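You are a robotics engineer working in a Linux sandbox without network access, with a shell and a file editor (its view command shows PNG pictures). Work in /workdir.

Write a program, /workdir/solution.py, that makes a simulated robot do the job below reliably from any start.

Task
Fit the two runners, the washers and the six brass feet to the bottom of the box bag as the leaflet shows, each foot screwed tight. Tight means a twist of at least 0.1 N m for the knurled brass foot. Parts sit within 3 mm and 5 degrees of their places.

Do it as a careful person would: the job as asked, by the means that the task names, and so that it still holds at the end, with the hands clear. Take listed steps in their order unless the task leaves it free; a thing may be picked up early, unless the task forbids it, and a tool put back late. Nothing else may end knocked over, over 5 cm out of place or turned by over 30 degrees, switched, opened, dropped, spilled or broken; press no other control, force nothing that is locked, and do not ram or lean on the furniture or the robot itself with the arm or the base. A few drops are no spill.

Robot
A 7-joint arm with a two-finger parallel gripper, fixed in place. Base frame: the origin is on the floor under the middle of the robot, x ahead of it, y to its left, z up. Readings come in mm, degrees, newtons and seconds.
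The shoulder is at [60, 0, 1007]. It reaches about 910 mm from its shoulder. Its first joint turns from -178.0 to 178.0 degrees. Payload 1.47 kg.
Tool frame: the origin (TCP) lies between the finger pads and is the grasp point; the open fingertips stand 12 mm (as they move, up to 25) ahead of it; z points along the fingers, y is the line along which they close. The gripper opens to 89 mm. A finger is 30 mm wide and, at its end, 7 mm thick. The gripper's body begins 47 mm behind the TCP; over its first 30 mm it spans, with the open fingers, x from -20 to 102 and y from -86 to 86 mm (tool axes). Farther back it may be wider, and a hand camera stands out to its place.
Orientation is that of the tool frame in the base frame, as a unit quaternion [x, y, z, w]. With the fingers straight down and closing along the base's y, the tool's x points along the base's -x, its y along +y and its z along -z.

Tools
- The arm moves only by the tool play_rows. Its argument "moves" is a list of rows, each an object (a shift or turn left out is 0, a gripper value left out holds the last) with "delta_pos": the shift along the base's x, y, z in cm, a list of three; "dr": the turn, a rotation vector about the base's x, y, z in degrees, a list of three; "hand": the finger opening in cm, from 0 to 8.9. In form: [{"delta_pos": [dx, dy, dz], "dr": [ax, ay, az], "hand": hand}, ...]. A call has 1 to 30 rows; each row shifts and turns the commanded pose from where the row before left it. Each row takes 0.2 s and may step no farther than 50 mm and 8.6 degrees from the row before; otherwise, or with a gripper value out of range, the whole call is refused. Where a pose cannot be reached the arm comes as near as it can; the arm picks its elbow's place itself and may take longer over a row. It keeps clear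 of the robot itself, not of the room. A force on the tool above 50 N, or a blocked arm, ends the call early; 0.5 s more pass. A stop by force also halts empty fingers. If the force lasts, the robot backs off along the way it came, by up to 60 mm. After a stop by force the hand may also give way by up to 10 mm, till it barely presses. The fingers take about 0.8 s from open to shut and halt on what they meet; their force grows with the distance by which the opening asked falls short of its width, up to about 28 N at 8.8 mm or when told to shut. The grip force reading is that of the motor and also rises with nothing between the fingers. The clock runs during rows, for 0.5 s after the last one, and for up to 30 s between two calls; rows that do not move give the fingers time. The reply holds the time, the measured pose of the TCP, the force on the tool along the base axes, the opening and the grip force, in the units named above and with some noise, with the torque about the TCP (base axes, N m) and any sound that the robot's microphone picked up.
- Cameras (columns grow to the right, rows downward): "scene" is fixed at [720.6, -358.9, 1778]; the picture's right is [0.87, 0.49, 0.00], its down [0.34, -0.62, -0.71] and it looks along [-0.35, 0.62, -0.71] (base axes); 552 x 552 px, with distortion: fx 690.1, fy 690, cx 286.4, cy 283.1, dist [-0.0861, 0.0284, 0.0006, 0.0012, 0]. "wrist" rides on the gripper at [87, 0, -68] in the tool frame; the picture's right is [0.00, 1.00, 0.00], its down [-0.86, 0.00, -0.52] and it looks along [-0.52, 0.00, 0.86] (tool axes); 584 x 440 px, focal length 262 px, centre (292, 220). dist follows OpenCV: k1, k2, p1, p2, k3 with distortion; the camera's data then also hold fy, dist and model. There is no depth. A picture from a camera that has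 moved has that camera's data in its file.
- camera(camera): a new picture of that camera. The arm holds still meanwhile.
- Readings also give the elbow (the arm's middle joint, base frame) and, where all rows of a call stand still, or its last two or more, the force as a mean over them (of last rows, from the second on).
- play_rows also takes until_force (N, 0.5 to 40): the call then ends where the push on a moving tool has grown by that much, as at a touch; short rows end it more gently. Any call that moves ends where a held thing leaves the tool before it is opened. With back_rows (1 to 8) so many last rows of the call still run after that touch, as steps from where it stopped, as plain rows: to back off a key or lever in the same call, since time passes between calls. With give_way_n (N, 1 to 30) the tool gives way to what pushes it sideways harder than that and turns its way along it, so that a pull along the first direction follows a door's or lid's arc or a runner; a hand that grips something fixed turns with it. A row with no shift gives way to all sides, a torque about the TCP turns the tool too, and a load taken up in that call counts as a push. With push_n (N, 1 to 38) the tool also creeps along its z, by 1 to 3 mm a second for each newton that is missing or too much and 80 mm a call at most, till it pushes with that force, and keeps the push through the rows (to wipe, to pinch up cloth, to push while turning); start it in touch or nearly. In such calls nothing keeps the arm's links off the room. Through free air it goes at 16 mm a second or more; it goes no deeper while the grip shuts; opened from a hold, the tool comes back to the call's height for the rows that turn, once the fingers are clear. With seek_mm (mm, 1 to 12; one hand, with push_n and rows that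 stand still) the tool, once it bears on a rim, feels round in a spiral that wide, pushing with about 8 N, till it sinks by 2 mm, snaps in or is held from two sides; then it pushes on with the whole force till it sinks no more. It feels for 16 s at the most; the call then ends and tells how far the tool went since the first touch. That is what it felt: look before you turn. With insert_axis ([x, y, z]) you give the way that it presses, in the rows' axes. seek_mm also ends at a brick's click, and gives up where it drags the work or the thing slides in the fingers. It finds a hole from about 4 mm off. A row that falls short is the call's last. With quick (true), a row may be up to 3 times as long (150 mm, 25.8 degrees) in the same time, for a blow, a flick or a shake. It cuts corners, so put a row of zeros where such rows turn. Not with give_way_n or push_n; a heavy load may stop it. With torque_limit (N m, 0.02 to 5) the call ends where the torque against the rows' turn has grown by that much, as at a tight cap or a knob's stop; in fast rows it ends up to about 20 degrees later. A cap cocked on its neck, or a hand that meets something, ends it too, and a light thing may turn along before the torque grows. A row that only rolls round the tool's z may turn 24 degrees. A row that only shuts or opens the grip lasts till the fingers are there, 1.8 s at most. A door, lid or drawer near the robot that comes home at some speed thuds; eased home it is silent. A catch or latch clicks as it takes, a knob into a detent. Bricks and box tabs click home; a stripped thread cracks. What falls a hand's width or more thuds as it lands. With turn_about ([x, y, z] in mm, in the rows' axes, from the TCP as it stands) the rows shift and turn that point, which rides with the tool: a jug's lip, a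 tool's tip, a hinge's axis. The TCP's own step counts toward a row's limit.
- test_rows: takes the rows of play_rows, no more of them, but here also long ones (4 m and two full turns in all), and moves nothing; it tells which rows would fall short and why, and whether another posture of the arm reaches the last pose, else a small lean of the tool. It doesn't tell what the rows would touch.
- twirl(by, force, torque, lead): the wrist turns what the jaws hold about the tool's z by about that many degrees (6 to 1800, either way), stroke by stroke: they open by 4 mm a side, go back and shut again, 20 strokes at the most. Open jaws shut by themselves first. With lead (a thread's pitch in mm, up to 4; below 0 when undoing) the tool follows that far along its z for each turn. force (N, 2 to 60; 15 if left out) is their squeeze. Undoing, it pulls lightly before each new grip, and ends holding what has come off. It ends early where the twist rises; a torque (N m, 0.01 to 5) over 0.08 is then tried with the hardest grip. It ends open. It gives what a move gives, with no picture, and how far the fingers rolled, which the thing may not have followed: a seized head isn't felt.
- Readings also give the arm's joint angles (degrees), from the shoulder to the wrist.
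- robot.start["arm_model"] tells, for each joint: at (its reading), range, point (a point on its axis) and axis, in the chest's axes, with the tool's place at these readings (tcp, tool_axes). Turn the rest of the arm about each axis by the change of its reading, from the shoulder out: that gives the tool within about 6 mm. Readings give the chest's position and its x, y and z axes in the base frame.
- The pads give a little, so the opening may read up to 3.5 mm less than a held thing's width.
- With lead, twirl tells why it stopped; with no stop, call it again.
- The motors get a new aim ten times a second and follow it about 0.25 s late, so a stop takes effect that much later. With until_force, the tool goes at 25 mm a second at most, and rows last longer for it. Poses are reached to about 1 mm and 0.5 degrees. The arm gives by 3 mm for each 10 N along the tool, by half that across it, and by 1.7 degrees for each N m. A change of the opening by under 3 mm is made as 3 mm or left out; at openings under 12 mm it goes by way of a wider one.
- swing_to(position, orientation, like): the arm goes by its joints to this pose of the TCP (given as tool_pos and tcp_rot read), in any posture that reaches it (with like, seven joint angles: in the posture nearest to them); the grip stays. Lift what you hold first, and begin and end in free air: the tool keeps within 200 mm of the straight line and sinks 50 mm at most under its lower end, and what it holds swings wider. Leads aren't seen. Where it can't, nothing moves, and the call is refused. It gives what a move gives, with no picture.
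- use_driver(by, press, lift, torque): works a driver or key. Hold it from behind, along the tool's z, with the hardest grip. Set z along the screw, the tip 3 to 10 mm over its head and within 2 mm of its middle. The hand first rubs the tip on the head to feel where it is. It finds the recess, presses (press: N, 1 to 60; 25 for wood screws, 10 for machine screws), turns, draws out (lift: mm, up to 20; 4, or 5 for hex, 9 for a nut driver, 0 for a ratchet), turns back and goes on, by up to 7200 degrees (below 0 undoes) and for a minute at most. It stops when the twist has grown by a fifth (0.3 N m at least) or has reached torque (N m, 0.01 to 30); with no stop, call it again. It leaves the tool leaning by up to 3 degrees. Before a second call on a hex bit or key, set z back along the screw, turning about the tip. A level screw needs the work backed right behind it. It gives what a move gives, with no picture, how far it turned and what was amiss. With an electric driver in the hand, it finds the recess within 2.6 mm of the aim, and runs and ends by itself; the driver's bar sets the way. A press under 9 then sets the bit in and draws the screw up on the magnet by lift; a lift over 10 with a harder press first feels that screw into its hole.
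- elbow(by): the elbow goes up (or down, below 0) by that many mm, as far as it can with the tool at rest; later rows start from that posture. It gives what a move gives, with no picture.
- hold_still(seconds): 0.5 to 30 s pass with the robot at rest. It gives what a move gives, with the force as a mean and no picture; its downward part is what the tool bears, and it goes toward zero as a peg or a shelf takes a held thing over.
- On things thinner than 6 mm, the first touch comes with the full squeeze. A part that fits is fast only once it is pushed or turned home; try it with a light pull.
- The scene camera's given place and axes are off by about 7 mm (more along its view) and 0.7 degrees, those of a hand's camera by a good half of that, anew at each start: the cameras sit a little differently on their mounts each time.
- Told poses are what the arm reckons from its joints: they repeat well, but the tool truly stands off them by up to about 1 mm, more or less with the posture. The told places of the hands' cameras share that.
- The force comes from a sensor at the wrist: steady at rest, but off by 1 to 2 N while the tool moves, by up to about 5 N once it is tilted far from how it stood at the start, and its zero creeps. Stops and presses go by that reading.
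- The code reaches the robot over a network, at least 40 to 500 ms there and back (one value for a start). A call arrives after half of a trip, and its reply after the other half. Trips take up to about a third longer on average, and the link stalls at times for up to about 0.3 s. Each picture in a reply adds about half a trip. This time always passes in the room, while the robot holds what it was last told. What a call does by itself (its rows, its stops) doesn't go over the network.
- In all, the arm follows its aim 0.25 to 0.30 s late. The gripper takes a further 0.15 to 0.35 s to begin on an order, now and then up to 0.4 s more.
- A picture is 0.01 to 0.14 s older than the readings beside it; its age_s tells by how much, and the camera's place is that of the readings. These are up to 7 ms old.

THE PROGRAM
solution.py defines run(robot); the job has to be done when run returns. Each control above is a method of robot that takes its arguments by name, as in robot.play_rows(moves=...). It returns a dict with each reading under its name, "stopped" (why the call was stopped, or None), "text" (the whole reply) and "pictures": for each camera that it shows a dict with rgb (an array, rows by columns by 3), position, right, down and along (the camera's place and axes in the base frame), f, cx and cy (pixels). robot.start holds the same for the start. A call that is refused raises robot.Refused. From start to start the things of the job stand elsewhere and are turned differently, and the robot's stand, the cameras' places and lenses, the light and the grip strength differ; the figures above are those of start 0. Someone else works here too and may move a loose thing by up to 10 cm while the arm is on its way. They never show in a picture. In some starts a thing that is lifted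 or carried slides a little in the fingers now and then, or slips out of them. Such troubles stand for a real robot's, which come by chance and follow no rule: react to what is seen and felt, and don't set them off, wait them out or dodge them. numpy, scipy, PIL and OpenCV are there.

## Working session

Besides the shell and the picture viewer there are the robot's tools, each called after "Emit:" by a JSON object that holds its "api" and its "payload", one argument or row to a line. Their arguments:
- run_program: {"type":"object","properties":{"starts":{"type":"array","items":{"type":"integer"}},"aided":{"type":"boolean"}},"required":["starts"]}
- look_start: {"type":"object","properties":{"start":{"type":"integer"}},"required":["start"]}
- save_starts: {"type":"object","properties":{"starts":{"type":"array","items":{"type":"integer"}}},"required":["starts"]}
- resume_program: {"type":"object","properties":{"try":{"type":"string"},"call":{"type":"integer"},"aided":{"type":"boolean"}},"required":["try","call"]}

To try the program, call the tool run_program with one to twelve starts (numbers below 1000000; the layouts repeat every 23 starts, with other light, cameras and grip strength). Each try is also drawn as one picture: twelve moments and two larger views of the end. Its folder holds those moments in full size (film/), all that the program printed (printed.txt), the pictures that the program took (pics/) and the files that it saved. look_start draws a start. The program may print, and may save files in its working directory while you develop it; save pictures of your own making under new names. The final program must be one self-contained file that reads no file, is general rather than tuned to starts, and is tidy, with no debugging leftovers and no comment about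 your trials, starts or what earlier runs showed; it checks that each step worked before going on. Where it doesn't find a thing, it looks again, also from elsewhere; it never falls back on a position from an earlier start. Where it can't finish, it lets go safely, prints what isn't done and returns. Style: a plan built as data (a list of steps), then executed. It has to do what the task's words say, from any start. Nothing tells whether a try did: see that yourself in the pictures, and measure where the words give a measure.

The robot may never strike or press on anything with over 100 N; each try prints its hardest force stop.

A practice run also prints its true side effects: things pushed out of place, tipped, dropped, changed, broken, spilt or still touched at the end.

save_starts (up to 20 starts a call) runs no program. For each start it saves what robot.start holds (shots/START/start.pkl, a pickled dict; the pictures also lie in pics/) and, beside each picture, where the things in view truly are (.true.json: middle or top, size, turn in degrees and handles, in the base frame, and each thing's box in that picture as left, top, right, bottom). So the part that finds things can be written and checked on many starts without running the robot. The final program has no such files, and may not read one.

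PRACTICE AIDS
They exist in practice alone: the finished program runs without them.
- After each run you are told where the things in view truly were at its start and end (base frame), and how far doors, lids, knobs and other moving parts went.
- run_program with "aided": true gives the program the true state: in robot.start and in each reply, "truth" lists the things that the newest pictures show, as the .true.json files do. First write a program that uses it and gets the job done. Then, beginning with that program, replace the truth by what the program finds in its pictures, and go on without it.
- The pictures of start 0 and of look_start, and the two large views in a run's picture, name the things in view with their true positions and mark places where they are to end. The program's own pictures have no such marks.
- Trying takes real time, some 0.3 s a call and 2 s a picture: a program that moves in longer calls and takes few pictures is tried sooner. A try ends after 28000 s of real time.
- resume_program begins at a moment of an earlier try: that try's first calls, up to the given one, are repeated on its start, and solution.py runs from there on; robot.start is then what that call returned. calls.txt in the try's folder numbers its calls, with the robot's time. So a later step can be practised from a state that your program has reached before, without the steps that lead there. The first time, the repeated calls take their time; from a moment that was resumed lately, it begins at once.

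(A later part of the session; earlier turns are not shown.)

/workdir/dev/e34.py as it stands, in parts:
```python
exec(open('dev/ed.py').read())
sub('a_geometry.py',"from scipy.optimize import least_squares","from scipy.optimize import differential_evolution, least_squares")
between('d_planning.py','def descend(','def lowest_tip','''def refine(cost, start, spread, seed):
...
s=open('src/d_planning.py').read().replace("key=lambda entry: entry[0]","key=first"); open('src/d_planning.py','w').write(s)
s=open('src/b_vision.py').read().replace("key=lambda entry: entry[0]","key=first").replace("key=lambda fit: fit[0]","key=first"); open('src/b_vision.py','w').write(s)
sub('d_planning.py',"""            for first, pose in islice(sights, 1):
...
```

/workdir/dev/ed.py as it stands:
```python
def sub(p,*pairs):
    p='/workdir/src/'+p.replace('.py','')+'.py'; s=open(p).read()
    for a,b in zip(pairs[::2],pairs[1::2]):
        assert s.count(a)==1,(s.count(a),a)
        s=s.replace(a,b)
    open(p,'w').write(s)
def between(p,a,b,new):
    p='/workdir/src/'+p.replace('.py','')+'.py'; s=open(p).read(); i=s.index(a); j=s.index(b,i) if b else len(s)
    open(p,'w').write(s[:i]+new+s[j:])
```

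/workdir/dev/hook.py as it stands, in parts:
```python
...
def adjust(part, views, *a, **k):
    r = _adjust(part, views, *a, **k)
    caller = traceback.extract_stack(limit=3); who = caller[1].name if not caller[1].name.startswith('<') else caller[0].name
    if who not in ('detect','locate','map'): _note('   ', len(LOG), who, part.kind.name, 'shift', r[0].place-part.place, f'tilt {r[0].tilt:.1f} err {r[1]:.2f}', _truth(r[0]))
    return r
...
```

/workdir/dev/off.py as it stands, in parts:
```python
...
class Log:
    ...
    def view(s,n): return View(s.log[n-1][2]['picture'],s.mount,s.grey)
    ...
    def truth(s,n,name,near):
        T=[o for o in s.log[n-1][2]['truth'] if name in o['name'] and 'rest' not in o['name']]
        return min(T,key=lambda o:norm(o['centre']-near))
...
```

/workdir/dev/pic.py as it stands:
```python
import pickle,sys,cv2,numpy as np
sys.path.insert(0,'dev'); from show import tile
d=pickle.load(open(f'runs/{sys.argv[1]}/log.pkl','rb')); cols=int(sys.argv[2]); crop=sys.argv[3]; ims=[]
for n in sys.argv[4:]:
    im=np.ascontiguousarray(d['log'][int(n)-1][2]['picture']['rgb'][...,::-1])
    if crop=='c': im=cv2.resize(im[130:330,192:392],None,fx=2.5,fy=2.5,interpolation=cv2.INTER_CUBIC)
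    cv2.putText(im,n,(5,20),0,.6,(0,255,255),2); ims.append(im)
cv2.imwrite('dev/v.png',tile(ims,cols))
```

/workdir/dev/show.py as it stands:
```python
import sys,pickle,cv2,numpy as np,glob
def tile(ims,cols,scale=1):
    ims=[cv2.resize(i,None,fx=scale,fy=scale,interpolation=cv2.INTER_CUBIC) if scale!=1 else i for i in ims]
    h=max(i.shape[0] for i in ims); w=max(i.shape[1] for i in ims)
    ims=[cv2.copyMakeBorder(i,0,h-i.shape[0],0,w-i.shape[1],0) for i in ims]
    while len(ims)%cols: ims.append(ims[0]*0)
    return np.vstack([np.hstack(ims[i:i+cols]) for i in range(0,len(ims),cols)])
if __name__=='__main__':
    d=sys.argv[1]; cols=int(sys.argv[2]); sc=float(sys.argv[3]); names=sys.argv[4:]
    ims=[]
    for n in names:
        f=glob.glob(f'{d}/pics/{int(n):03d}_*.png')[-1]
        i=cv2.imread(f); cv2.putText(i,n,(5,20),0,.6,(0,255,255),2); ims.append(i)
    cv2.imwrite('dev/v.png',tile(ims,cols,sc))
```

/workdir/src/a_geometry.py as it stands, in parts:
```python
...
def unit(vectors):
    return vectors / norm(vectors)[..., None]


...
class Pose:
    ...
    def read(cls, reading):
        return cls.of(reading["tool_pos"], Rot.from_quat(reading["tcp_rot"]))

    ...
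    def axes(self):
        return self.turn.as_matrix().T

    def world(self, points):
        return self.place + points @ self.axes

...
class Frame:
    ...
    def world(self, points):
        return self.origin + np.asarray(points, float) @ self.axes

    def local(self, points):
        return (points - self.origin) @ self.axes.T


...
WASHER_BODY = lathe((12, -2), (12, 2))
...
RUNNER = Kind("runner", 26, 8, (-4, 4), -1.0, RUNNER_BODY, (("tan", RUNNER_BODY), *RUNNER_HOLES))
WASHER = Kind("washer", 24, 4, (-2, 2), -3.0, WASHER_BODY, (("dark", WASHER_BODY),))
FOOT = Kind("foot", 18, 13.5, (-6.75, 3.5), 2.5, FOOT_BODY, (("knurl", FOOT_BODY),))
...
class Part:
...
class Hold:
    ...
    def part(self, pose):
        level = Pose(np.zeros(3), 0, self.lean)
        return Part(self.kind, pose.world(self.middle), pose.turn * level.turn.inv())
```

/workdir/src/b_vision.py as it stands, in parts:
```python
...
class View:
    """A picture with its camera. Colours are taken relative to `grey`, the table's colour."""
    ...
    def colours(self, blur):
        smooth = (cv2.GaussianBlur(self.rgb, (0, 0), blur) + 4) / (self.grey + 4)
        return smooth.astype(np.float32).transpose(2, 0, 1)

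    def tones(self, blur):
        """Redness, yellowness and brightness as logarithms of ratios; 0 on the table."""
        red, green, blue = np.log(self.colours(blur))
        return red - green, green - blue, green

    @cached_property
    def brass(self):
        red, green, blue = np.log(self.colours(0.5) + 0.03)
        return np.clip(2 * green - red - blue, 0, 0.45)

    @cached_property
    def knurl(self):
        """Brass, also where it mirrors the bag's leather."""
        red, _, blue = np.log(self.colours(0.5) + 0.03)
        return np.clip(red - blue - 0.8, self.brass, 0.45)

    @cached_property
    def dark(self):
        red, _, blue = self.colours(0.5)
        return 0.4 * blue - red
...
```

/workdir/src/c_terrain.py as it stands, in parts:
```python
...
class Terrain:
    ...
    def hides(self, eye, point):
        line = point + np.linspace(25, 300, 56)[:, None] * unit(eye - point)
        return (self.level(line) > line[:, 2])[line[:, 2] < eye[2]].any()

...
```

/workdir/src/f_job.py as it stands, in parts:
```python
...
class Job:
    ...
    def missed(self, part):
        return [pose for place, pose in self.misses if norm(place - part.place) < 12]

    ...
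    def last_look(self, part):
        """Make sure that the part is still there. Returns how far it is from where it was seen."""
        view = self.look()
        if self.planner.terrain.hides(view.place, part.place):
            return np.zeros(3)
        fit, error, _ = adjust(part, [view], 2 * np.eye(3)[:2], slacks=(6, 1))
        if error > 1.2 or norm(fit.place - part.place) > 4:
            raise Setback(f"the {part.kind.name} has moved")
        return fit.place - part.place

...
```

View /workdir/dev/v.png

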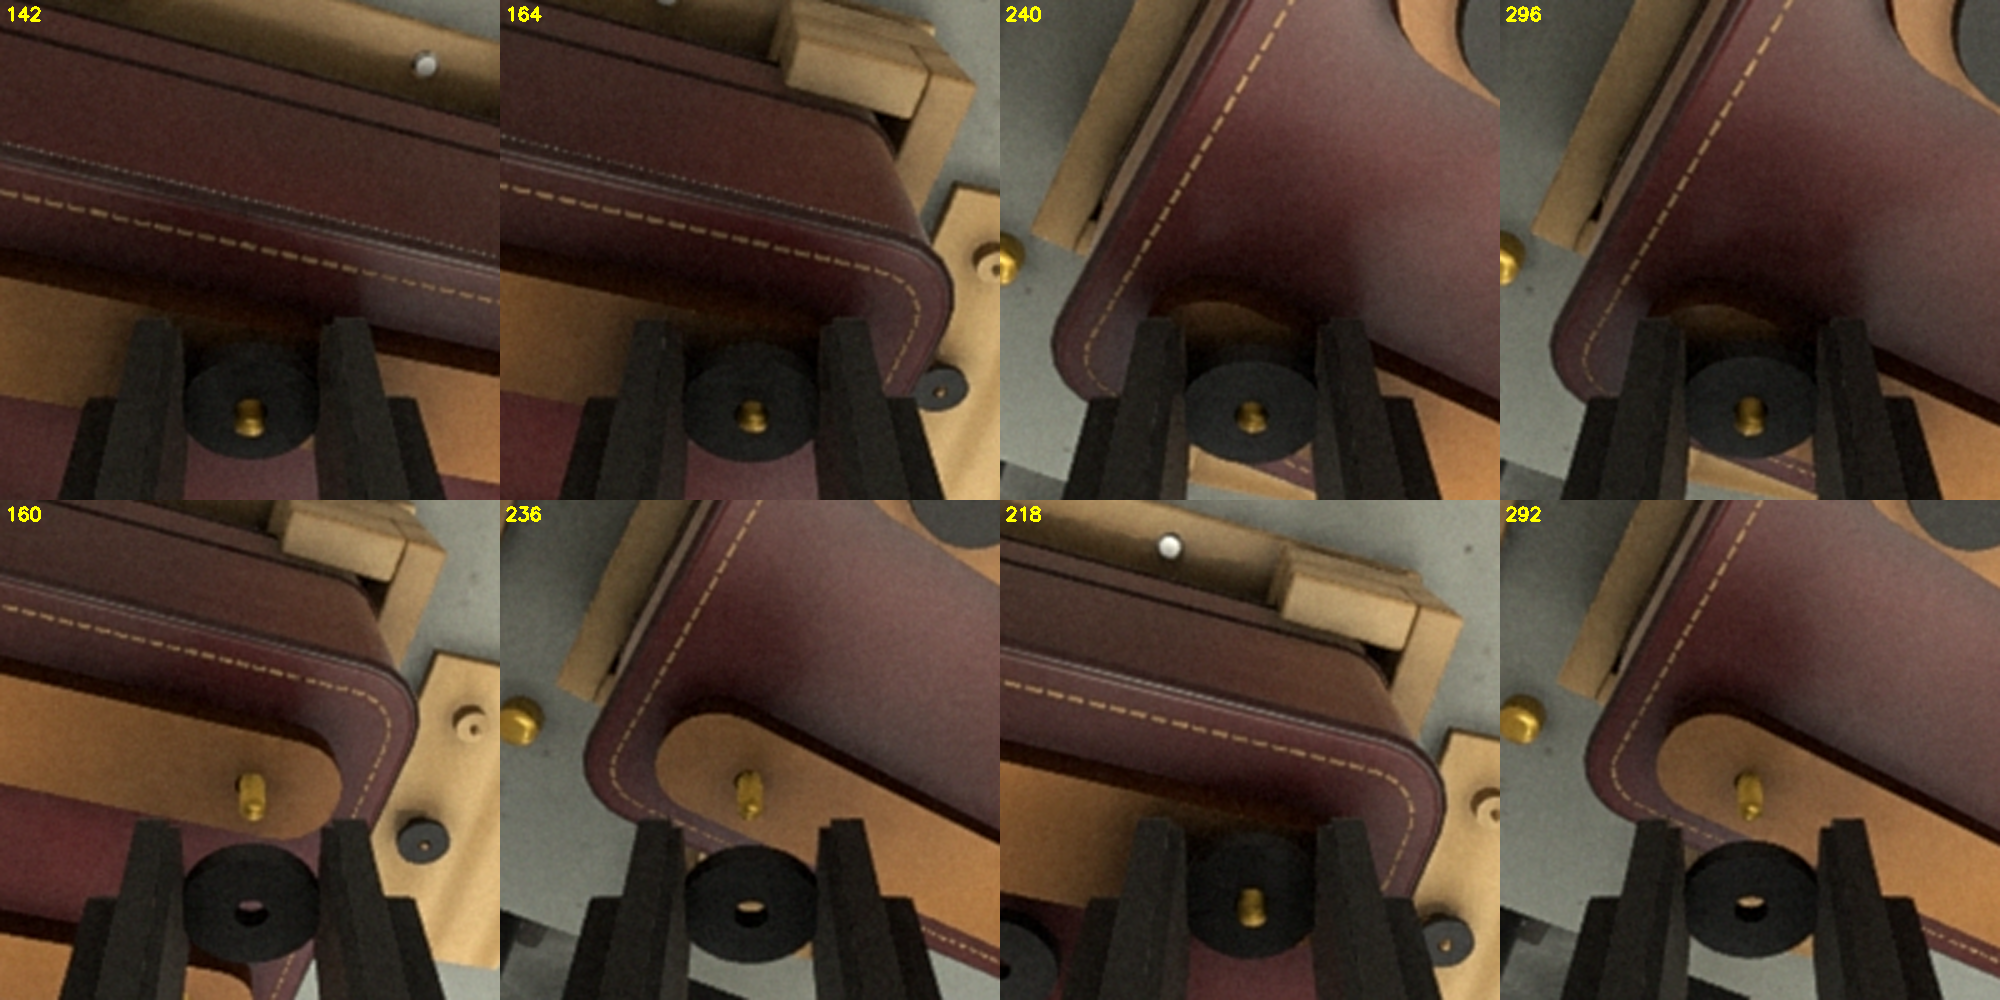

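```bash
cd /workdir; grep -l "tipped" runs/*/trace.txt; grep -B6 -A3 "tipped" runs/030_start16/trace.txt runs/028_start6/trace.txt | cut -c1-200; grep -h "washer does not sit" -B8 runs/029*/trace.txt runs/027*/trace.txt | cut -c1-170 | head -60
```

```text
runs/032_start25/trace.txt
runs/032_start31/trace.txt
runs/032_start33/trace.txt
runs/032_start34/trace.txt
runs/032_start36/trace.txt
    156 last_look washer shift [ 0.1 -0.2  0. ] tilt 0.0 err 0.23 true-est [ 0.4  0.6 -0. ] tilt 0
  157 play_rows t289 [457.6 295.8 777.6] F [0.3 0.1 0.5] g 36.5 J [35. 22.  2. -2. 35. -7.] None []
    162 line_up washer shift [-1.7 -2.7  0. ] tilt 1.1 err 0.75 true-est [1.7 2.8 3.5] tilt 0
    162 bag_shift stud shift [-0.2  0.5  0. ] tilt 0.0 err 0.59 
  164 play_rows t303 [289.5 517.3 899.2] F [0.2 0.  0.7] g 22.1 J [52. 23. 16. -7. 59. 11.] stopped in row 14: the force on the tool changed by as much  []
  165 play_rows t306 [289.5 517.2 897.9] F [0.  0.1 0.4] g 22.1 J [52. 23. 16. -7. 59. 11.] None []
    depth washer 5.6 lean 0.1
    168 confirm washer shift [-2.4 -3.1  0. ] tilt 0.0 err 1.18 true-est [4.2 7.2 6.9] tilt 46
  !! 168 the washer does not sit in its place
--
  !! 211 the stud is not where it was
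    depth washer -22.0 lean 0.2
    215 line_up washer shift [-0.4 -0.1 -0.4] tilt 0.5 err 0.59 true-est [0.9 1.2 0.8] tilt 0
    215 bag_shift stud shift [1.2 3.6 0. ] tilt 0.0 err 1.15 
  217 play_rows t386 [289.2 518.9 900.6] F [0.2 0.1 1.3] g 22.4 J [53. 22. 15. -6. 59. 10.] stopped in row 14: the force on the tool changed by as much  []
  218 play_rows t390 [289.3 519.3 899.7] F [0.1 0.  2. ] g 22.4 J [53. 23. 15. -6. 59. 10.] None []
    depth washer 5.6 lean 0.3
    221 confirm washer shift [0. 0. 0.] tilt 0.0 err inf true-est [10.9 15.1 -1.1] tilt 15
  !! 221 the washer does not sit in its placegrep: runs/028_start6/trace.txt: No such file or directory
```

```bash
cd /workdir; python3 dev/pic.py 032_start33 4 c 178 254 310 346 173 175 154 230
```

```text
(no output)
```

View /workdir/dev/v.png

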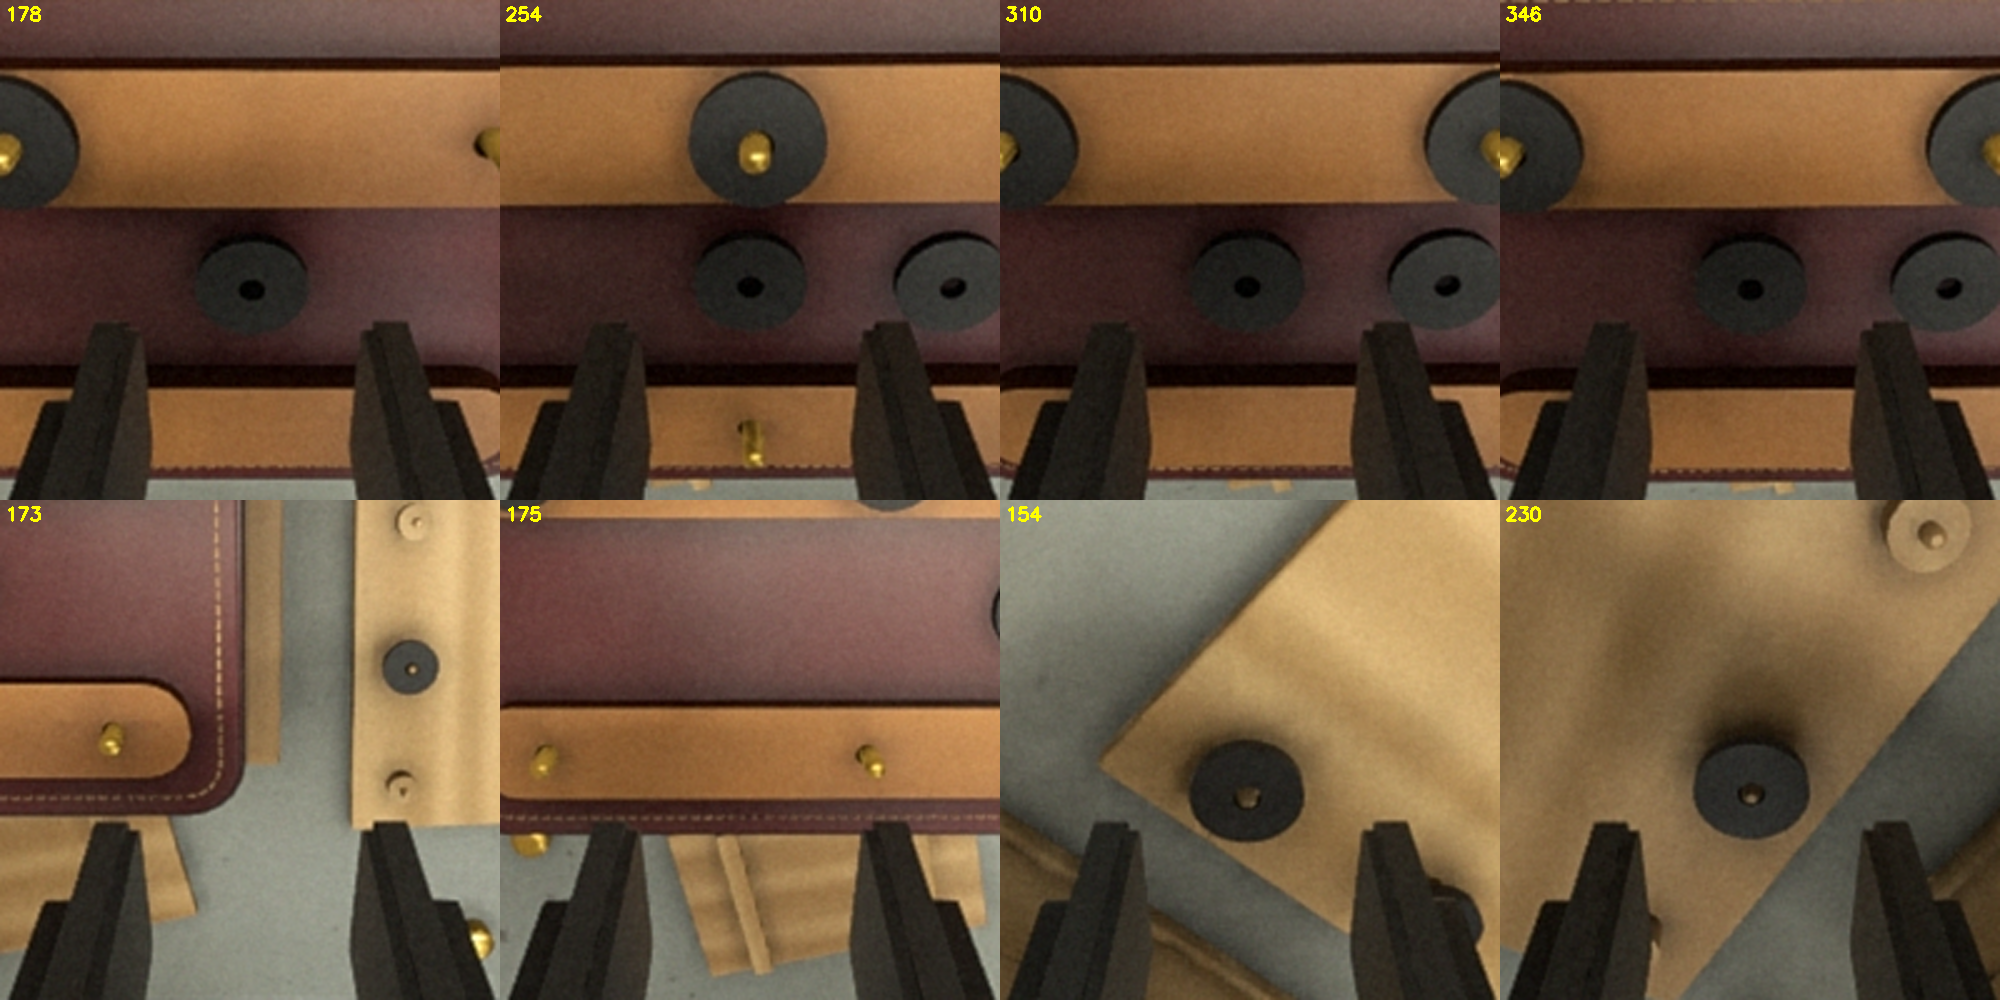

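```bash
cd /workdir; cat > dev/t53.py <<'E'
exec(open('dev/off.py').read())
import re
np.set_printoptions(precision=2)
def mk(k,blur,lo,hi):
    def dark(self):
        red, _, blue = self.colours(0.5)
        return 0.4 * blue - red - k*np.clip(self.tones(blur)[0],lo,hi)
    return dark
cases=[]
for run in sorted(glob.glob('runs/032*')):
    L=Log(run[5:]); prev=None
    for i,l in enumerate(L.trace):
        m=re.match(r'\s+(\d+) (last_look|sight_hold|confirm) washer',l)
        if not m: continue
        n=int(m[1]); tag=m[2]
        if tag=='sight_hold' and 'bag_shift' not in L.trace[i+1] and 'slid' not in L.trace[i+1]: tag='lowered'
        pose=L.pose(n); near=pose.world(np.array([0,0,20.])) if tag in('sight_hold','lowered') else pose.world(np.array([0,0,50.]))
        o=L.truth(n,'washer',near)
        if tag=='last_look' and o['centre'][2]>850: tag='onbag'
        if o['tilt']>4 : continue
        cases.append((tag,L.log[n-1][2]['picture'],L.mount,L.grey,pose,np.array(o['centre']),run,n))
pickle.dump(cases,open('dev/wcases.pkl','wb'))
for par in [(0,1,0,1),(0.3,0.8,0,0.5),(0.5,0.8,0,0.4),(0.8,0.8,0.05,0.3),(0.5,1.0,0.05,0.4)]:
    R={}
    for tag,pic,mount,grey,pose,c,run,n in cases:
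        v=View(pic,mount,grey); v.dark=mk(*par)(v); p=Part(WASHER,c)
        if tag in('sight_hold','lowered'):
            s,a=unit(c-v.place),pose.axes[1]
            f,e,_=adjust(p,[v],[2*np.cross(s,a),.5*a,.5*s],[1.5*a],slacks=(8,1))
        else: f,e,_=adjust(p,[v],2*np.eye(3)[:2],slacks=(6,1))
        R.setdefault(tag,[]).append([min(e,9),*(pose.axes@(f.place-c))[:2]])
    print(par)
    for t,r in R.items():
        r=np.array(r); print('  ',t,len(r),'err',np.percentile(r[:,0],[50,90,100]),'bad',(r[:,0]>1.2).sum(),'bias',r[:,1:].mean(0),'sd',r[:,1:].std(0))
E
time python3 dev/t53.py
```

```text
(0, 1, 0, 1)
   last_look 72 err [0.25 0.34 0.6 ] bad 0 bias [ 0.07 -0.07] sd [0.48 0.65]
   sight_hold 77 err [0.49 0.79 0.91] bad 0 bias [-0.11  0.01] sd [0.35 0.59]
   lowered 67 err [0.98 1.28 9.  ] bad 9 bias [-0.02 -0.11] sd [0.41 0.54]
   confirm 70 err [0.16 0.27 0.33] bad 0 bias [-0.05  0.05] sd [0.6  0.62]
   onbag 18 err [0.72 9.   9.  ] bad 8 bias [-0.02 -0.28] sd [0.27 0.55]
(0.3, 0.8, 0, 0.5)
   last_look 72 err [0.24 0.31 0.57] bad 0 bias [ 0.06 -0.06] sd [0.47 0.65]
   sight_hold 77 err [0.41 0.57 0.81] bad 0 bias [-0.12  0.03] sd [0.35 0.59]
   lowered 67 err [0.82 0.98 1.12] bad 0 bias [ 0.09 -0.05] sd [0.37 0.54]
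   confirm 70 err [0.13 0.2  0.28] bad 0 bias [-0.06  0.06] sd [0.59 0.62]
   onbag 18 err [0.28 0.38 0.4 ] bad 0 bias [-0.15 -0.69] sd [0.32 0.53]
(0.5, 0.8, 0, 0.4)
   last_look 72 err [0.23 0.31 0.58] bad 0 bias [ 0.03 -0.05] sd [0.46 0.65]
   sight_hold 77 err [0.4  0.54 0.87] bad 0 bias [-0.12  0.03] sd [0.34 0.6 ]
   lowered 67 err [0.7  0.88 1.07] bad 0 bias [ 0.01 -0.03] sd [0.37 0.55]
   confirm 70 err [0.15 0.22 0.31] bad 0 bias [-0.07  0.06] sd [0.6  0.62]
   onbag 18 err [0.36 0.41 0.45] bad 0 bias [-0.17 -0.64] sd [0.33 0.53]
(0.8, 0.8, 0.05, 0.3)
   last_look 72 err [0.24 0.38 0.56] bad 0 bias [-0.02 -0.04] sd [0.47 0.65]
   sight_hold 77 err [0.43 0.56 0.82] bad 0 bias [-0.1   0.03] sd [0.34 0.59]
   lowered 67 err [0.7  0.93 1.09] bad 0 bias [-0.07 -0.02] sd [0.39 0.58]
   confirm 70 err [0.2  0.29 0.33] bad 0 bias [0.01 0.07] sd [0.61 0.62]
   onbag 18 err [0.38 0.43 0.47] bad 0 bias [ 0.05 -0.61] sd [0.38 0.53]
(0.5, 1.0, 0.05, 0.4)
   last_look 72 err [0.22 0.29 0.57] bad 0 bias [ 0.03 -0.05] sd [0.46 0.65]
   sight_hold 77 err [0.39 0.52 0.81] bad 0 bias [-0.11  0.03] sd [0.34 0.59]
   lowered 67 err [0.73 0.9  1.07] bad 0 bias [ 0.   -0.05] sd [0.38 0.56]
   confirm 70 err [0.15 0.22 0.3 ] bad 0 bias [-0.08  0.06] sd [0.59 0.62]
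   onbag 18 err [0.34 0.39 0.39] bad 0 bias [-0.17 -0.64] sd [0.34 0.53]
real	0m20.357s
user	0m19.137s
sys	0m1.246s
```

```bash
cd /workdir; python3 - <<'E'
exec(open('dev/ed.py').read())
sub('b_vision','''    @cached_property
    def tan(self):''','''    @cached_property
    def rubber(self):
        """Dark and without colour, also against leather in shadow."""
        return self.dark - 0.5 * np.clip(self.tones(1.0)[0], 0.05, 0.4)

    @cached_property
    def tan(self):''')
sub('a_geometry','(("dark", WASHER_BODY),)','(("rubber", WASHER_BODY),)')
sub('f_job','''        if self.planner.terrain.hides(view.place, part.place):
            return np.zeros(3)
''','''        if self.planner.terrain.hides(view.place, part.place) or len(self.missed(part)) > 2:
            return np.zeros(3)
''')
E
cat runs/032_start30/printed.txt | head -30; cat dev/t42.py; python3 dev/t42.py 032_start30; grep -n -A60 "slipped" runs/032_start30/trace.txt | grep -v elbow | cut -c1-170 | tail -90
```

```text
lay the far runner: the runner has slid in the jaws
screw on the far left foot: the arm was stopped: stopped in row 5: the held thing left the tool; the commanded pose is now the measured one
screw on the near left foot: the arm was stopped: stopped in row 5: the held thing left the tool; the commanded pose is now the measured one
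screw on the near middle foot: the arm was stopped: stopped in row 8: the held thing left the tool; the commanded pose is now the measured one
screw on the near middle foot: the foot cannot be reached where it lies
screw on the near right foot: the foot cannot be reached where it lies
screw on the near right foot: the foot cannot be reached where it lies
screw on the near right foot: the foot cannot be looked at closely
screw on the near right foot: the foot cannot be reached where it lies
screw on the near right foot: the foot cannot be looked at closely
screw on the near right foot: the foot is not where it was seen
screw on the near right foot: the foot is not where it was seen
screw on the near right foot: the foot cannot be reached where it lies
screw on the near right foot: the foot cannot be reached where it lies
Not done: screw on the near right foot
import sys,re; sys.path.insert(0,'dev')
from off import *
for name in sys.argv[1:]:
    try: L=Log(name)
    except Exception as e: continue
    for l in L.trace:
        if '!!' in l and 'left the tool' in l:
            n=int(l.split()[1]); r0=L.log[n-1][2]
            k=n-1
            while 'tool_pos' not in L.log[k-1][2]: k-=1
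            rp=L.log[k-1][2]
            T=[o for o in rp.get('truth',[]) if any(x in o['name'] for x in('washer','foot','leather runner'))]
            if not T: continue
            o=min(T,key=lambda o:norm(np.array(o['centre'])-rp['tool_pos']))
            after=[]
            for j in (n,n+1,n+2):
                T=[q for q in L.log[j-1][2].get('truth',[]) if q['name']==o['name']]
                if T:
                    q=min(T,key=lambda q:norm((np.array(q['centre'])-r0['tool_pos'])[:2])); after.append((L.frame.local(np.array(q['centre'])).round().tolist(),q['tilt']))
            print(name,n,o['name'][-6:],'prev',L.frame.local(np.array(rp['tool_pos'])).round(),'at',L.frame.local(np.array(r0['tool_pos'])).round(),'w',r0['grip_width'],after[::2])
032_start30 249 s foot prev [-208.  174.  768.] at [-209.  174.  870.] w 0.0 [([-220.0, 199.0, 747.0], 172), ([-219.0, 198.0, 747.0], 180)]
032_start30 389 s foot prev [  2. -43. 891.] at [  2. -43. 940.] w 0.0 [([4.0, -38.0, 870.0], 0), ([4.0, -38.0, 870.0], 0)]
032_start30 486 s foot prev [100. 207. 770.] at [  5. 181. 940.] w 0.0 [([36.0, 86.0, 882.0], 0), ([36.0, 86.0, 882.0], 0)]
```

```bash
cd /workdir; awk '/^  486 /{f=1} f' runs/032_start30/trace.txt | grep -v "elbow" | cut -c1-170 | head -90; python3 - <<'E'
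exec(open('dev/off.py').read())
L=Log('032_start30')
for n in range(480,len(L.log)+1):
    T=[o for o in L.log[n-1][2].get('truth',[]) if 'foot' in o['name']]
    T=[(L.frame.local(np.array(o['centre'])).round().tolist(),o['tilt']) for o in T if abs(o['centre'][2]-882)>1]
    if L.log[n-1][0]=='camera' and n<560: print(n,T)
E
```

```text
  486 play_rows t1749 [659.2 406.4 940.2] F [-0.6  0.  -0.1] g 0. J [ 36.  34.  -0. -19.  34.  34.] stopped in row 8: the held thing left the tool; the commande []
  !! 486 the arm was stopped: stopped in row 8: the held thing left the tool; the commanded pose is now the measured one
    map 506 [0, 0, 3] edge 328. top 863.6 [-0.8 -0.7 -1.7 -0.4 -0.1 -0.4]
    513 locate foot [745.8 338.8 750.6] shift [ 1.3  0.6 -0.6] tilt 90 true-est [-0.1 -0.4 -1. ] tilt 90
  !! 513 the foot cannot be reached where it lies
    map 535 [0, 0, 2] edge 328. top 863.6 [-0.8 -0.7 -1.7 -0.4 -0.1 -0.4]
    542 locate foot [657.3 188.7 873.2] shift [ 0.  -0.3 -3.3] tilt 0 true-est [-0.3  0.6  0.1] tilt 0
    grasp [  3.5 -36.5 869.9] yaw 90 p 0 r 0 o 24 room -0 slack 83 [ 0.   0.  20.7] lean 0
  546 play_rows t1880 [656.7 188.9 920.8] F [-0.9 -0.6 -0.8] g 24.5 J [ -0.  36.  25. -15.  70. -64.] None []
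    547 last_look foot shift [-0.1  0.7  0. ] tilt 0.0 err 0.28 true-est [-0.2 -0.1  0.1] tilt 0
  548 play_rows t1885 [656.6 189.5 890.4] F [-0.8 -0.2 -0.8] g 24.5 J [ -0.  37.  25. -16.  66. -64.] None []
    553 sight_hold foot shift [-0.3  0.1  0.2] tilt 0.3 err 0.49 true-est [-0.6 -0.1 -0.6] tilt 0
    553 bag_shift stud shift [-0.9  0.8  0. ] tilt 0.0 err 0.45 
  555 play_rows t1900 [616.5 225.6 907.9] F [-0.9 -0.5  0. ] g 18. J [11. 29. 14. -7. 63. 12.] stopped in row 12: the force on the tool changed by as much  []
  556 play_rows t1904 [616.5 225.6 907.9] F [ 0.  -0.7  2.3] g 18. J [11. 28. 14. -7. 63. 12.] None []
    depth foot 1.8 lean 0.2
  557 twirl t1966 [616.5 225.7 904.4] F [-1.1  0.2 -0.6] g 28.1 J [ 36.  29. -17.   9.  62. 162.] None ['fingers rolled: 1060.0']
  558 twirl t2026 [616.6 225.7 903.2] F [-0.9 -0.7 -0.6] g 28.1 J [ 37.  30. -18.  10.  64. 163.] None ['fingers rolled: 900.0']
  559 twirl t2081 [616.4 224.8 903.5] F [-1.  -0.6 -0.7] g 28.1 J [   1.   31.   27.  -15.   64. -104.] the twist at the wrist rose to the torque asked for ['fingers roll
    561 confirm foot shift [-1.3  0.7  0. ] tilt 0.0 err 0.70 true-est [ 0.4 -0.7 -0.4] tilt 0
# 562 screw on the near right foot
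    567 locate foot [746.4 338.8 750.5] shift [ 0.4 -0.   0.2] tilt 90 true-est [ 0.2  0.2 -1.7] tilt 90
  !! 567 the foot cannot be reached where it lies
    map 587 [0, 0, 1] edge 328. top 863.6 [-0.8 -0.7 -1.7 -0.4 -0.1 -0.4]
    594 locate foot [745.7 339.2 750.9] shift [ 0.8  1.5 -3.2] tilt 90 true-est [ 0.5 -1.6  1.3] tilt 90
  !! 594 the foot cannot be reached where it lies
    map 616 [0, 0, 1] edge 328. top 863.6 [-0.8 -0.7 -1.7 -0.4 -0.1 -0.4]
  !! 617 the foot cannot be looked at closely
    map 638 [0, 0, 1] edge 328. top 863.6 [-0.8 -0.7 -1.7 -0.4 -0.1 -0.4]
    645 locate foot [746.3 339.4 749.7] shift [-0.6 -0.9  1.1] tilt 18 true-est [ 1.3  0.5 -1.8] tilt 90
  !! 645 the foot cannot be reached where it lies
    map 668 [0, 0, 1] edge 328. top 863.6 [-0.8 -0.7 -1.7 -0.4 -0.1 -0.4]
  !! 669 the foot cannot be looked at closely
    map 690 [0, 0, 2] edge 328. top 863.6 [-0.8 -0.7 -1.7 -0.4 -0.1 -0.4]
    695 locate foot [799.9 342.9 739.6] None
  !! 695 the foot is not where it was seen
    map 715 [0, 0, 2] edge 328. top 863.6 [-0.8 -0.7 -1.7 -0.4 -0.1 -0.4]
    722 locate foot [678.6 373.3 739.6] None
  !! 722 the foot is not where it was seen
    map 742 [0, 0, 1] edge 328. top 863.6 [-0.8 -0.7 -1.7 -0.4 -0.1 -0.4]
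    749 locate foot [746.2 338.3 752.1] shift [-0.8 -0.4 -1.7] tilt 90 true-est [ 1.7  1.1 -1.3] tilt 90
  !! 749 the foot cannot be reached where it lies
    map 772 [0, 0, 1] edge 328. top 863.6 [-0.8 -0.7 -1.7 -0.4 -0.1 -0.4]
    779 locate foot [746.6 338.8 750.1] shift [ 0.3  1.1 -1. ] tilt 90 true-est [ 0.1 -0.9 -0.1] tilt 90
  !! 779 the foot cannot be reached where it lies
# 779 withdraw the hand
483 [([106.0, 209.0, 747.0], 0), ([3.0, -36.0, 870.0], 0)]
491 [([93.0, 114.0, 749.0], 90), ([3.0, -36.0, 870.0], 0)]
493 [([93.0, 114.0, 749.0], 90), ([3.0, -36.0, 870.0], 0)]
496 [([93.0, 114.0, 749.0], 90), ([3.0, -36.0, 870.0], 0)]
499 [([93.0, 114.0, 749.0], 90), ([3.0, -36.0, 870.0], 0)]
501 [([93.0, 114.0, 749.0], 90), ([3.0, -36.0, 870.0], 0)]
503 [([93.0, 114.0, 749.0], 90), ([3.0, -36.0, 870.0], 0)]
505 [([93.0, 114.0, 749.0], 90), ([3.0, -36.0, 870.0], 0)]
510 [([93.0, 114.0, 749.0], 90), ([3.0, -36.0, 870.0], 0)]
513 [([93.0, 114.0, 749.0], 90), ([3.0, -36.0, 870.0], 0)]
518 [([93.0, 114.0, 749.0], 90), ([3.0, -36.0, 870.0], 0)]
521 [([93.0, 114.0, 749.0], 90), ([3.0, -36.0, 870.0], 0)]
524 [([93.0, 114.0, 749.0], 90), ([3.0, -36.0, 870.0], 0)]
527 [([93.0, 114.0, 749.0], 90), ([3.0, -36.0, 870.0], 0)]
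530 [([93.0, 114.0, 749.0], 90), ([3.0, -36.0, 870.0], 0)]
532 [([93.0, 114.0, 749.0], 90), ([3.0, -36.0, 870.0], 0)]
534 [([93.0, 114.0, 749.0], 90), ([3.0, -36.0, 870.0], 0)]
539 [([93.0, 114.0, 749.0], 90), ([3.0, -36.0, 870.0], 0)]
542 [([93.0, 114.0, 749.0], 90), ([3.0, -36.0, 870.0], 0)]
547 [([93.0, 114.0, 749.0], 90), ([3.0, -36.0, 870.0], 0)]
553 [([93.0, 114.0, 749.0], 90), ([-38.0, 0.0, 911.0], 0)]
```

```bash
cd /workdir; python3 dev/t42.py $(ls runs | grep -E '^0(2[0-9]|3[0-9])_') 2>&1 | cut -c1-220; for r in runs/02[5-9]* runs/03*; do echo -n "$(basename $r):$(tail -1 $r/printed.txt | cut -c1-8) "; done
```

```text
022_start13 48 runner prev [-203.   -6.  778.] at [-203.   -6.  940.] w 0.0 [([-208.0, -10.0, 759.0], 0), ([-208.0, -10.0, 759.0], 0)]
022_start14 42 runner prev [-182.  -41.  779.] at [-183.  -41.  940.] w 0.0 [([-189.0, -44.0, 759.0], 0), ([-189.0, -44.0, 759.0], 0)]
022_start20 205 s foot prev [-189.  126.  766.] at [-190.  125.  863.] w 0.0 [([-208.0, 192.0, 747.0], 0), ([-208.0, 192.0, 747.0], 0)]
022_start20 322 s foot prev [  66. -312.  766.] at [  62. -300.  907.] w 0.0 [([2.0, -340.0, 747.0], 176), ([2.0, -340.0, 747.0], 180)]
022_start20 424 s foot prev [ -74. -259.  771.] at [ -17. -250.  877.] w 0.0 [([-71.0, -312.0, 749.0], 90), ([-73.0, -312.0, 749.0], 87)]
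027_start10 290 s foot prev [ 37.   2. 939.] at [ 12. -32. 944.] w 0.0 [([50.0, -0.0, 907.0], 13), ([50.0, -0.0, 907.0], 13)]
027_start13 227 s foot prev [-189. -260.  768.] at [-190. -259.  876.] w 0.0 [([-189.0, -213.0, 749.0], 89), ([-193.0, -215.0, 749.0], 87)]
027_start13 364 s foot prev [-187. -226.  769.] at [-170. -251.  901.] w 0.0 [([-75.0, -283.0, 749.0], 89), ([-78.0, -289.0, 749.0], 87)]
027_start15 466 s foot prev [-221.  249.  767.] at [-222.  248.  939.] w 0.0 [([-220.0, 250.0, 761.0], 18), ([-194.0, 172.0, 749.0], 87)]
027_start17 42 runner prev [-182.  -19.  779.] at [-182.  -19.  937.] w 0.0 [([-180.0, -17.0, 759.0], 0), ([-180.0, -17.0, 759.0], 0)]
027_start17 86 runner prev [ -5.  43. 889.] at [ -5.  43. 940.] w 0.0 [([-5.0, 42.0, 867.0], 0), ([-5.0, 42.0, 867.0], 0)]
027_start17 494 s foot prev [-153. -220.  940.] at [ -0. -95. 940.] w 0.0 [([39.0, -84.0, 885.0], 0), ([39.0, -84.0, 885.0], 0)]
027_start22 306 s foot prev [ 37. -86. 937.] at [ 38. -85. 947.] w 0.0 [([37.0, -86.0, 906.0], 6), ([37.0, -86.0, 906.0], 6)]
027_start4 248 s foot prev [ 37.  -1. 939.] at [ 37.   1. 947.] w 0.0 [([46.0, -1.0, 906.0], 12), ([46.0, -1.0, 906.0], 12)]
027_start6 41 runner prev [-150.  -49. 1030.] at [-150.  -49. 1030.] w 0.0 [([-130.0, -1.0, 763.0], 5), ([-131.0, 0.0, 759.0], 0)]
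029_start17 459 s foot prev [  54. -302.  940.] at [  17. -105.  939.] w 0.0 [([37.0, -1.0, 886.0], 0), ([37.0, -1.0, 886.0], 0)]
029_start6 67 runner prev [-135.    2.  781.] at [-172.   24.  938.] w 0.0 [([-160.0, 23.0, 759.0], 180), ([-160.0, 23.0, 759.0], 180)]
032_start23 350 s foot prev [  81. -161.  769.] at [  93. -162.  875.] w 0.0 [([67.0, -172.0, 749.0], 90), ([67.0, -169.0, 749.0], 87)]
032_start23 412 s foot prev [ 41. 169. 769.] at [ 34. 198. 941.] w 0.0 [([36.0, 85.0, 882.0], 0), ([137.0, 189.0, 749.0], 87)]
032_start24 67 runner prev [-164.   -1.  779.] at [-166.   -2.  940.] w 0.0 [([-166.0, -1.0, 759.0], 0), ([-166.0, -1.0, 759.0], 0)]
032_start29 273 s foot prev [-186.  160.  768.] at [-187.  161.  940.] w 0.0 [([-160.0, 238.0, 752.0], 100), ([-154.0, 237.0, 749.0], 87)]
032_start29 309 s foot prev [-182. -187.  766.] at [-182. -187.  868.] w 0.0 [([-212.0, -234.0, 747.0], 170), ([-213.0, -232.0, 747.0], 180)]
032_start30 249 s foot prev [-208.  174.  768.] at [-209.  174.  870.] w 0.0 [([-220.0, 199.0, 747.0], 172), ([-219.0, 198.0, 747.0], 180)]
032_start30 389 s foot prev [  2. -43. 891.] at [  2. -43. 940.] w 0.0 [([4.0, -38.0, 870.0], 0), ([4.0, -38.0, 870.0], 0)]
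032_start30 486 s foot prev [100. 207. 770.] at [  5. 181. 940.] w 0.0 [([36.0, 86.0, 882.0], 0), ([36.0, 86.0, 882.0], 0)]
025_start13:twirl 88 026_start13:twirl 87 027_start10:Not done 027_start13:The job  027_start15:The job  027_start16:Not done 027_start17:The job  027_start21:Not done 027_start22:Not done 027_start4:Not done 027_start6:Not done 027_start7:Not done 027_start8:The job  027_start9:The job  028_start6:elbow 25 029_start10:The job  029_start12:The job  029_start13:Not done 029_start16:Not done 029_start17:The job  029_start18:The job  029_start19:The job  029_start21:The job  029_start22:The job  029_start4:The job  029_start6:The job  029_start7:The job  030_start16:put on t 031_start5: 032_start23:The job  032_start24:The job  032_start25:The job  032_start26:The job  032_start27:The job  032_start29:The job  032_start30:Not done 032_start31:The job  032_start32:The job  032_start33:Not done 032_start34:The job  032_start36:The job  
```

```bash
cd /workdir; python3 dev/pic.py 032_start30 3 f 510 513 565 567 592 594 2>&1 | tail -1; python3 - <<'E'
exec(open('dev/off.py').read())
L=Log('032_start30')
print([n for n in range(500,600) if L.log[n-1][0]=='camera'])
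E
```

```text
KeyError: 'picture'
[501, 503, 505, 510, 513, 518, 521, 524, 527, 530, 532, 534, 539, 542, 547, 553, 561, 565, 567, 571, 573, 576, 579, 582, 584, 586, 591, 594, 599]
```

```bash
cd /workdir; python3 dev/pic.py 032_start30 3 f 510 513 565 567 591 594; ls runs/032_start30 runs/032_start30/film
```

```text
runs/032_start30:
calls.txt
film
film.png
log.pkl
pics
printed.txt
solution.py
trace.txt

runs/032_start30/film:
00_0s.png
01_50s.png
02_103s.png
03_169s.png
04_277s.png
05_436s.png
06_766s.png
07_1025s.png
08_1337s.png
09_1704s.png
10_2135s.png
11_2522s.png
```

View /workdir/dev/v.png

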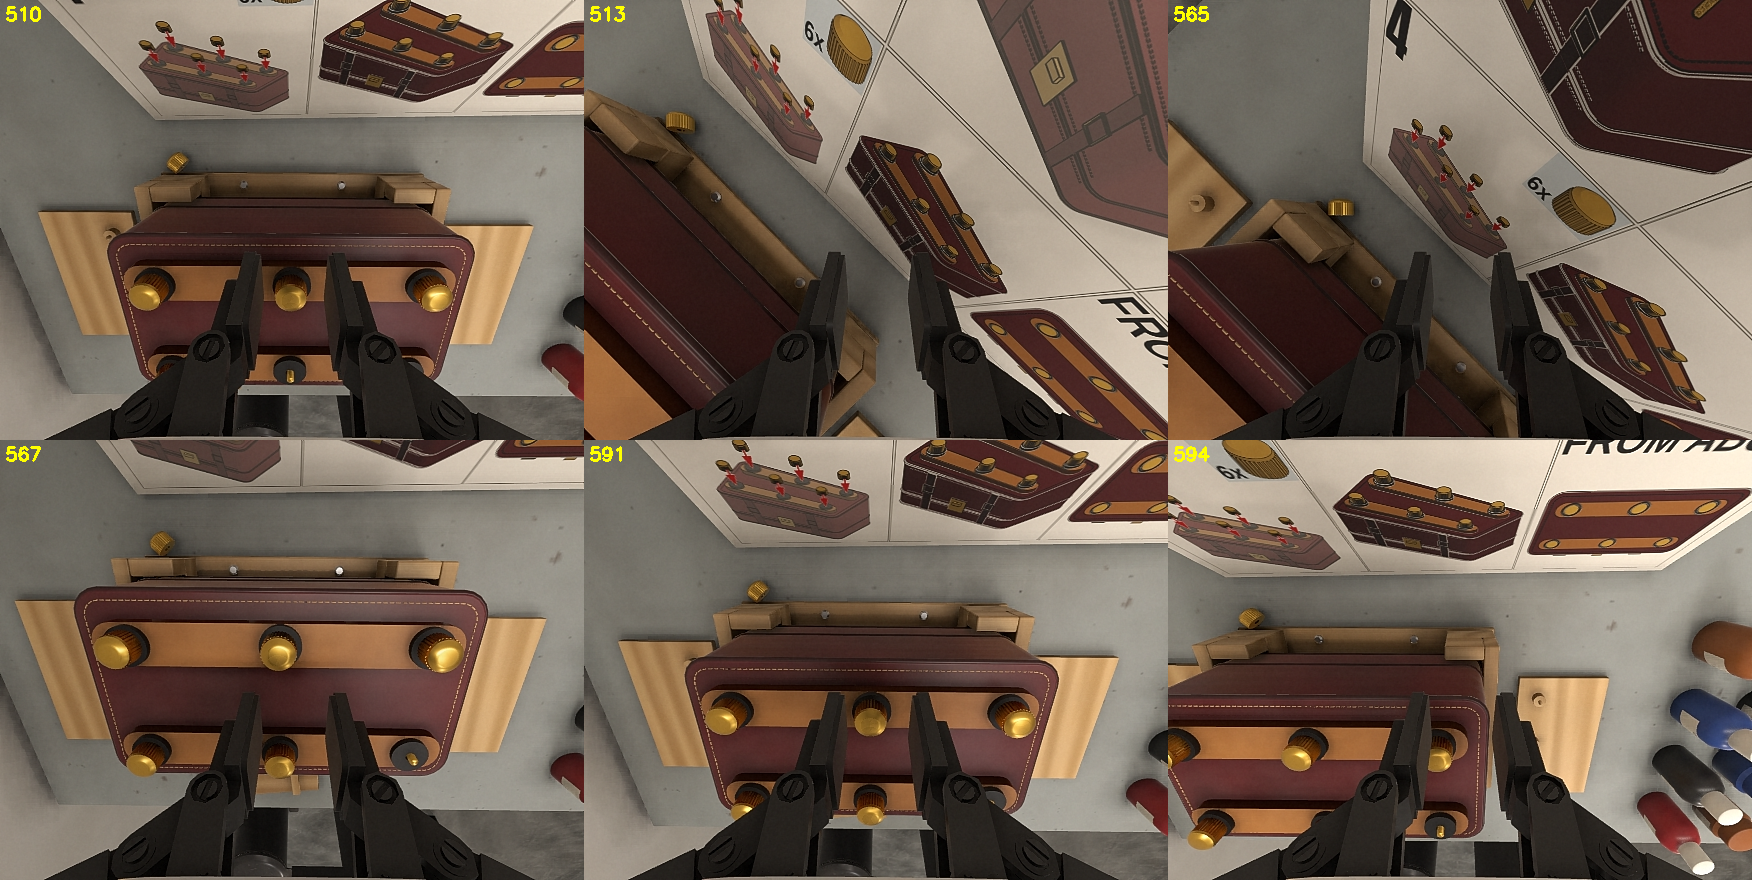

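```bash
cd /workdir; cat dev/t50.py; cat dev/t52.py; cat dev/t32.py
```

```text
exec(open('dev/off.py').read())
from scipy.optimize import differential_evolution as de
L=Log('022_start5'); pl,PP,V=survey(L,0); xy=(108.7,79.2); p=min(PP,key=lambda p:norm(pl.frame.local(p.place)[:2]-xy)); p=replace(p,place=pl.frame.world([*xy,746.75]))
pl.terrain.take(p); body=pl.body
def rbox(P,half,rad,top):
    q=np.abs(P[:,:2])-half+rad; d=norm(np.maximum(q,0))+np.minimum(q.max(1),0)-rad; h=P[:,2]-top
    return np.hypot(np.maximum(d,0),np.maximum(h,0))+np.minimum(np.maximum(d,h),0)
def true_room(pose,op):
    fi,kn=fingers(op); T=np.vstack([fi,kn,HOUSING]); P=pl.frame.local(pose.world(T))
    bag=rbox(P,np.array(BAG_HALF),15,863); cr=np.minimum(rbox(P-[0,105,0],np.array([83,30]),0.1,802),rbox(P,np.array([83,135]),0.1,756))
    leaf=pl.terrain.room(pose.world(T)[P[:,0]>120]) if (P[:,0]>120).any() else 30
    d=np.minimum(bag,cr); k=d.argmin(); return min(d[k],leaf),T[k],P[k],bag.min(),cr.min(),leaf
def f(o,show=False):
    if 18+o[4]+o[5]>89: return 50
    pose=pl.finger_pose(p,pl.frame.yaw+o[0],*o[1:6]).shifted(UP*o[6]); op=round(18+o[4]+o[5]); sl=body.slack(pose)
    r=true_room(pose,op); g=pl.grip_cost(p,pose); h=Hold.of(p,pose).part(pose); s=rbox(pl.frame.local(h.place)[None],np.array([83,135]),.1,802)[0]-9
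    if show: print(np.round(o,1),[np.round(x,1) for x in r],f'slack {sl:.1f} grip {g:.1f} shut {s:.1f} {true_room(pose,18)[0]:.1f}',flush=True)
    return 3*max(0.6-sl,0)-min(r[0],s+2,true_room(pose,18)[0])+(0 if g<np.inf else 8+0.2*abs(o[2]))
for lo,hi in eval(sys.argv[1]):
    r=de(f,[(lo,hi),(-30,56),(-30,30),(-13,13),(3,68),(3,68),(0,4)],maxiter=120,popsize=14,seed=1,polish=False,tol=0.001); f(r.x,True)
src=open('dev/t50.py').read(); exec(src[:src.index('def f(')])
def make(o,side,face):
    yaw,pitch,roll,off,op,tx,ty=o; op=round(op)
    pose=Pose(p.place,pl.frame.yaw+yaw,pitch,roll); x,y,z=pose.axes
    push=unit(-side*face*y*[1,1,0])      # face=1 inner
    tip=np.array([off,side*(op/2+(0 if face>0 else 7)),25-retreat(op)])
    pose=pose.bringing(tip,p.place-push*11.5+UP*(DEPTH-6.75))
    return pose,op,push,unit(np.array([tx,ty,1.]))@pl.frame.axes
DEPTH=7
def f(o,side,face,show=False):
    pose,op,push,way=make(o,side,face); lp=push@pl.frame.axes.T
    op2=max(op-40,0) if face>0 else min(op+40,89)
    poses=[(pose.shifted(way*a),op) for a in range(0,131,13)]+[(pose,op2)]
    R=[true_room(a,b) for a,b in poses]; r=min(R,key=lambda r:r[0]); sl=min(body.slack(a) for a,b in poses)
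    low=min(lowest_tip(pose,op),lowest_tip(pose,op2))-741; travel=abs(op2-op)/2-2.5
    if show: print(side,face,np.round(o,1),[np.round(x,1).tolist() for x in r],f'slack {sl:.1f} low {low:.1f} push',lp*travel,f'end {R[0][0]:.1f}',flush=True)
    return 3*max(0.6-sl,0)-r[0]+2*max(-low,0)+max(9-lp[0]*travel,0)
for side,face,lo,hi in eval(sys.argv[1]):
    r=de(f,[(lo,hi),(-30,56),(-45,45),(-14,14),(0,89),(-.5,.5),(-.8,.8)],args=(side,face),maxiter=70,popsize=10,seed=1,polish=False,tol=0.001); f(r.x,side,face,True)
exec(open('dev/off.py').read())
L=Log(sys.argv[1]); pl,PP,V=survey(L,0); xy=eval(sys.argv[2]); p=min(PP,key=lambda p:norm(pl.frame.local(p.place)[:2]-xy)); p=replace(p,place=pl.frame.world([*xy,746.75]))
ter=pl.terrain; ter.take(p)
i,j=ter.grid.cells(p.place); np.set_printoptions(linewidth=250)
print('   y ',ter.grid.y[0,j-30:j+31:4].astype(int))
for a in range(i+45,i-22,-4): print(f'{ter.grid.x[a,0]:5.0f}',(ter.height[a,j-30:j+31:4]-740).astype(int))
for o in eval(sys.argv[3]):
    pose=pl.finger_pose(p,pl.frame.yaw+o[0],*o[1:]); op=18+o[4]+o[5]
    print(o,why(pl,p,pose,op),f'grip {pl.grip_cost(p,pose):.1f} visit {pl.visit(pose,op).room:.1f} shut {pl.room([pose],18,Hold.of(p,pose)):.1f}')
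```

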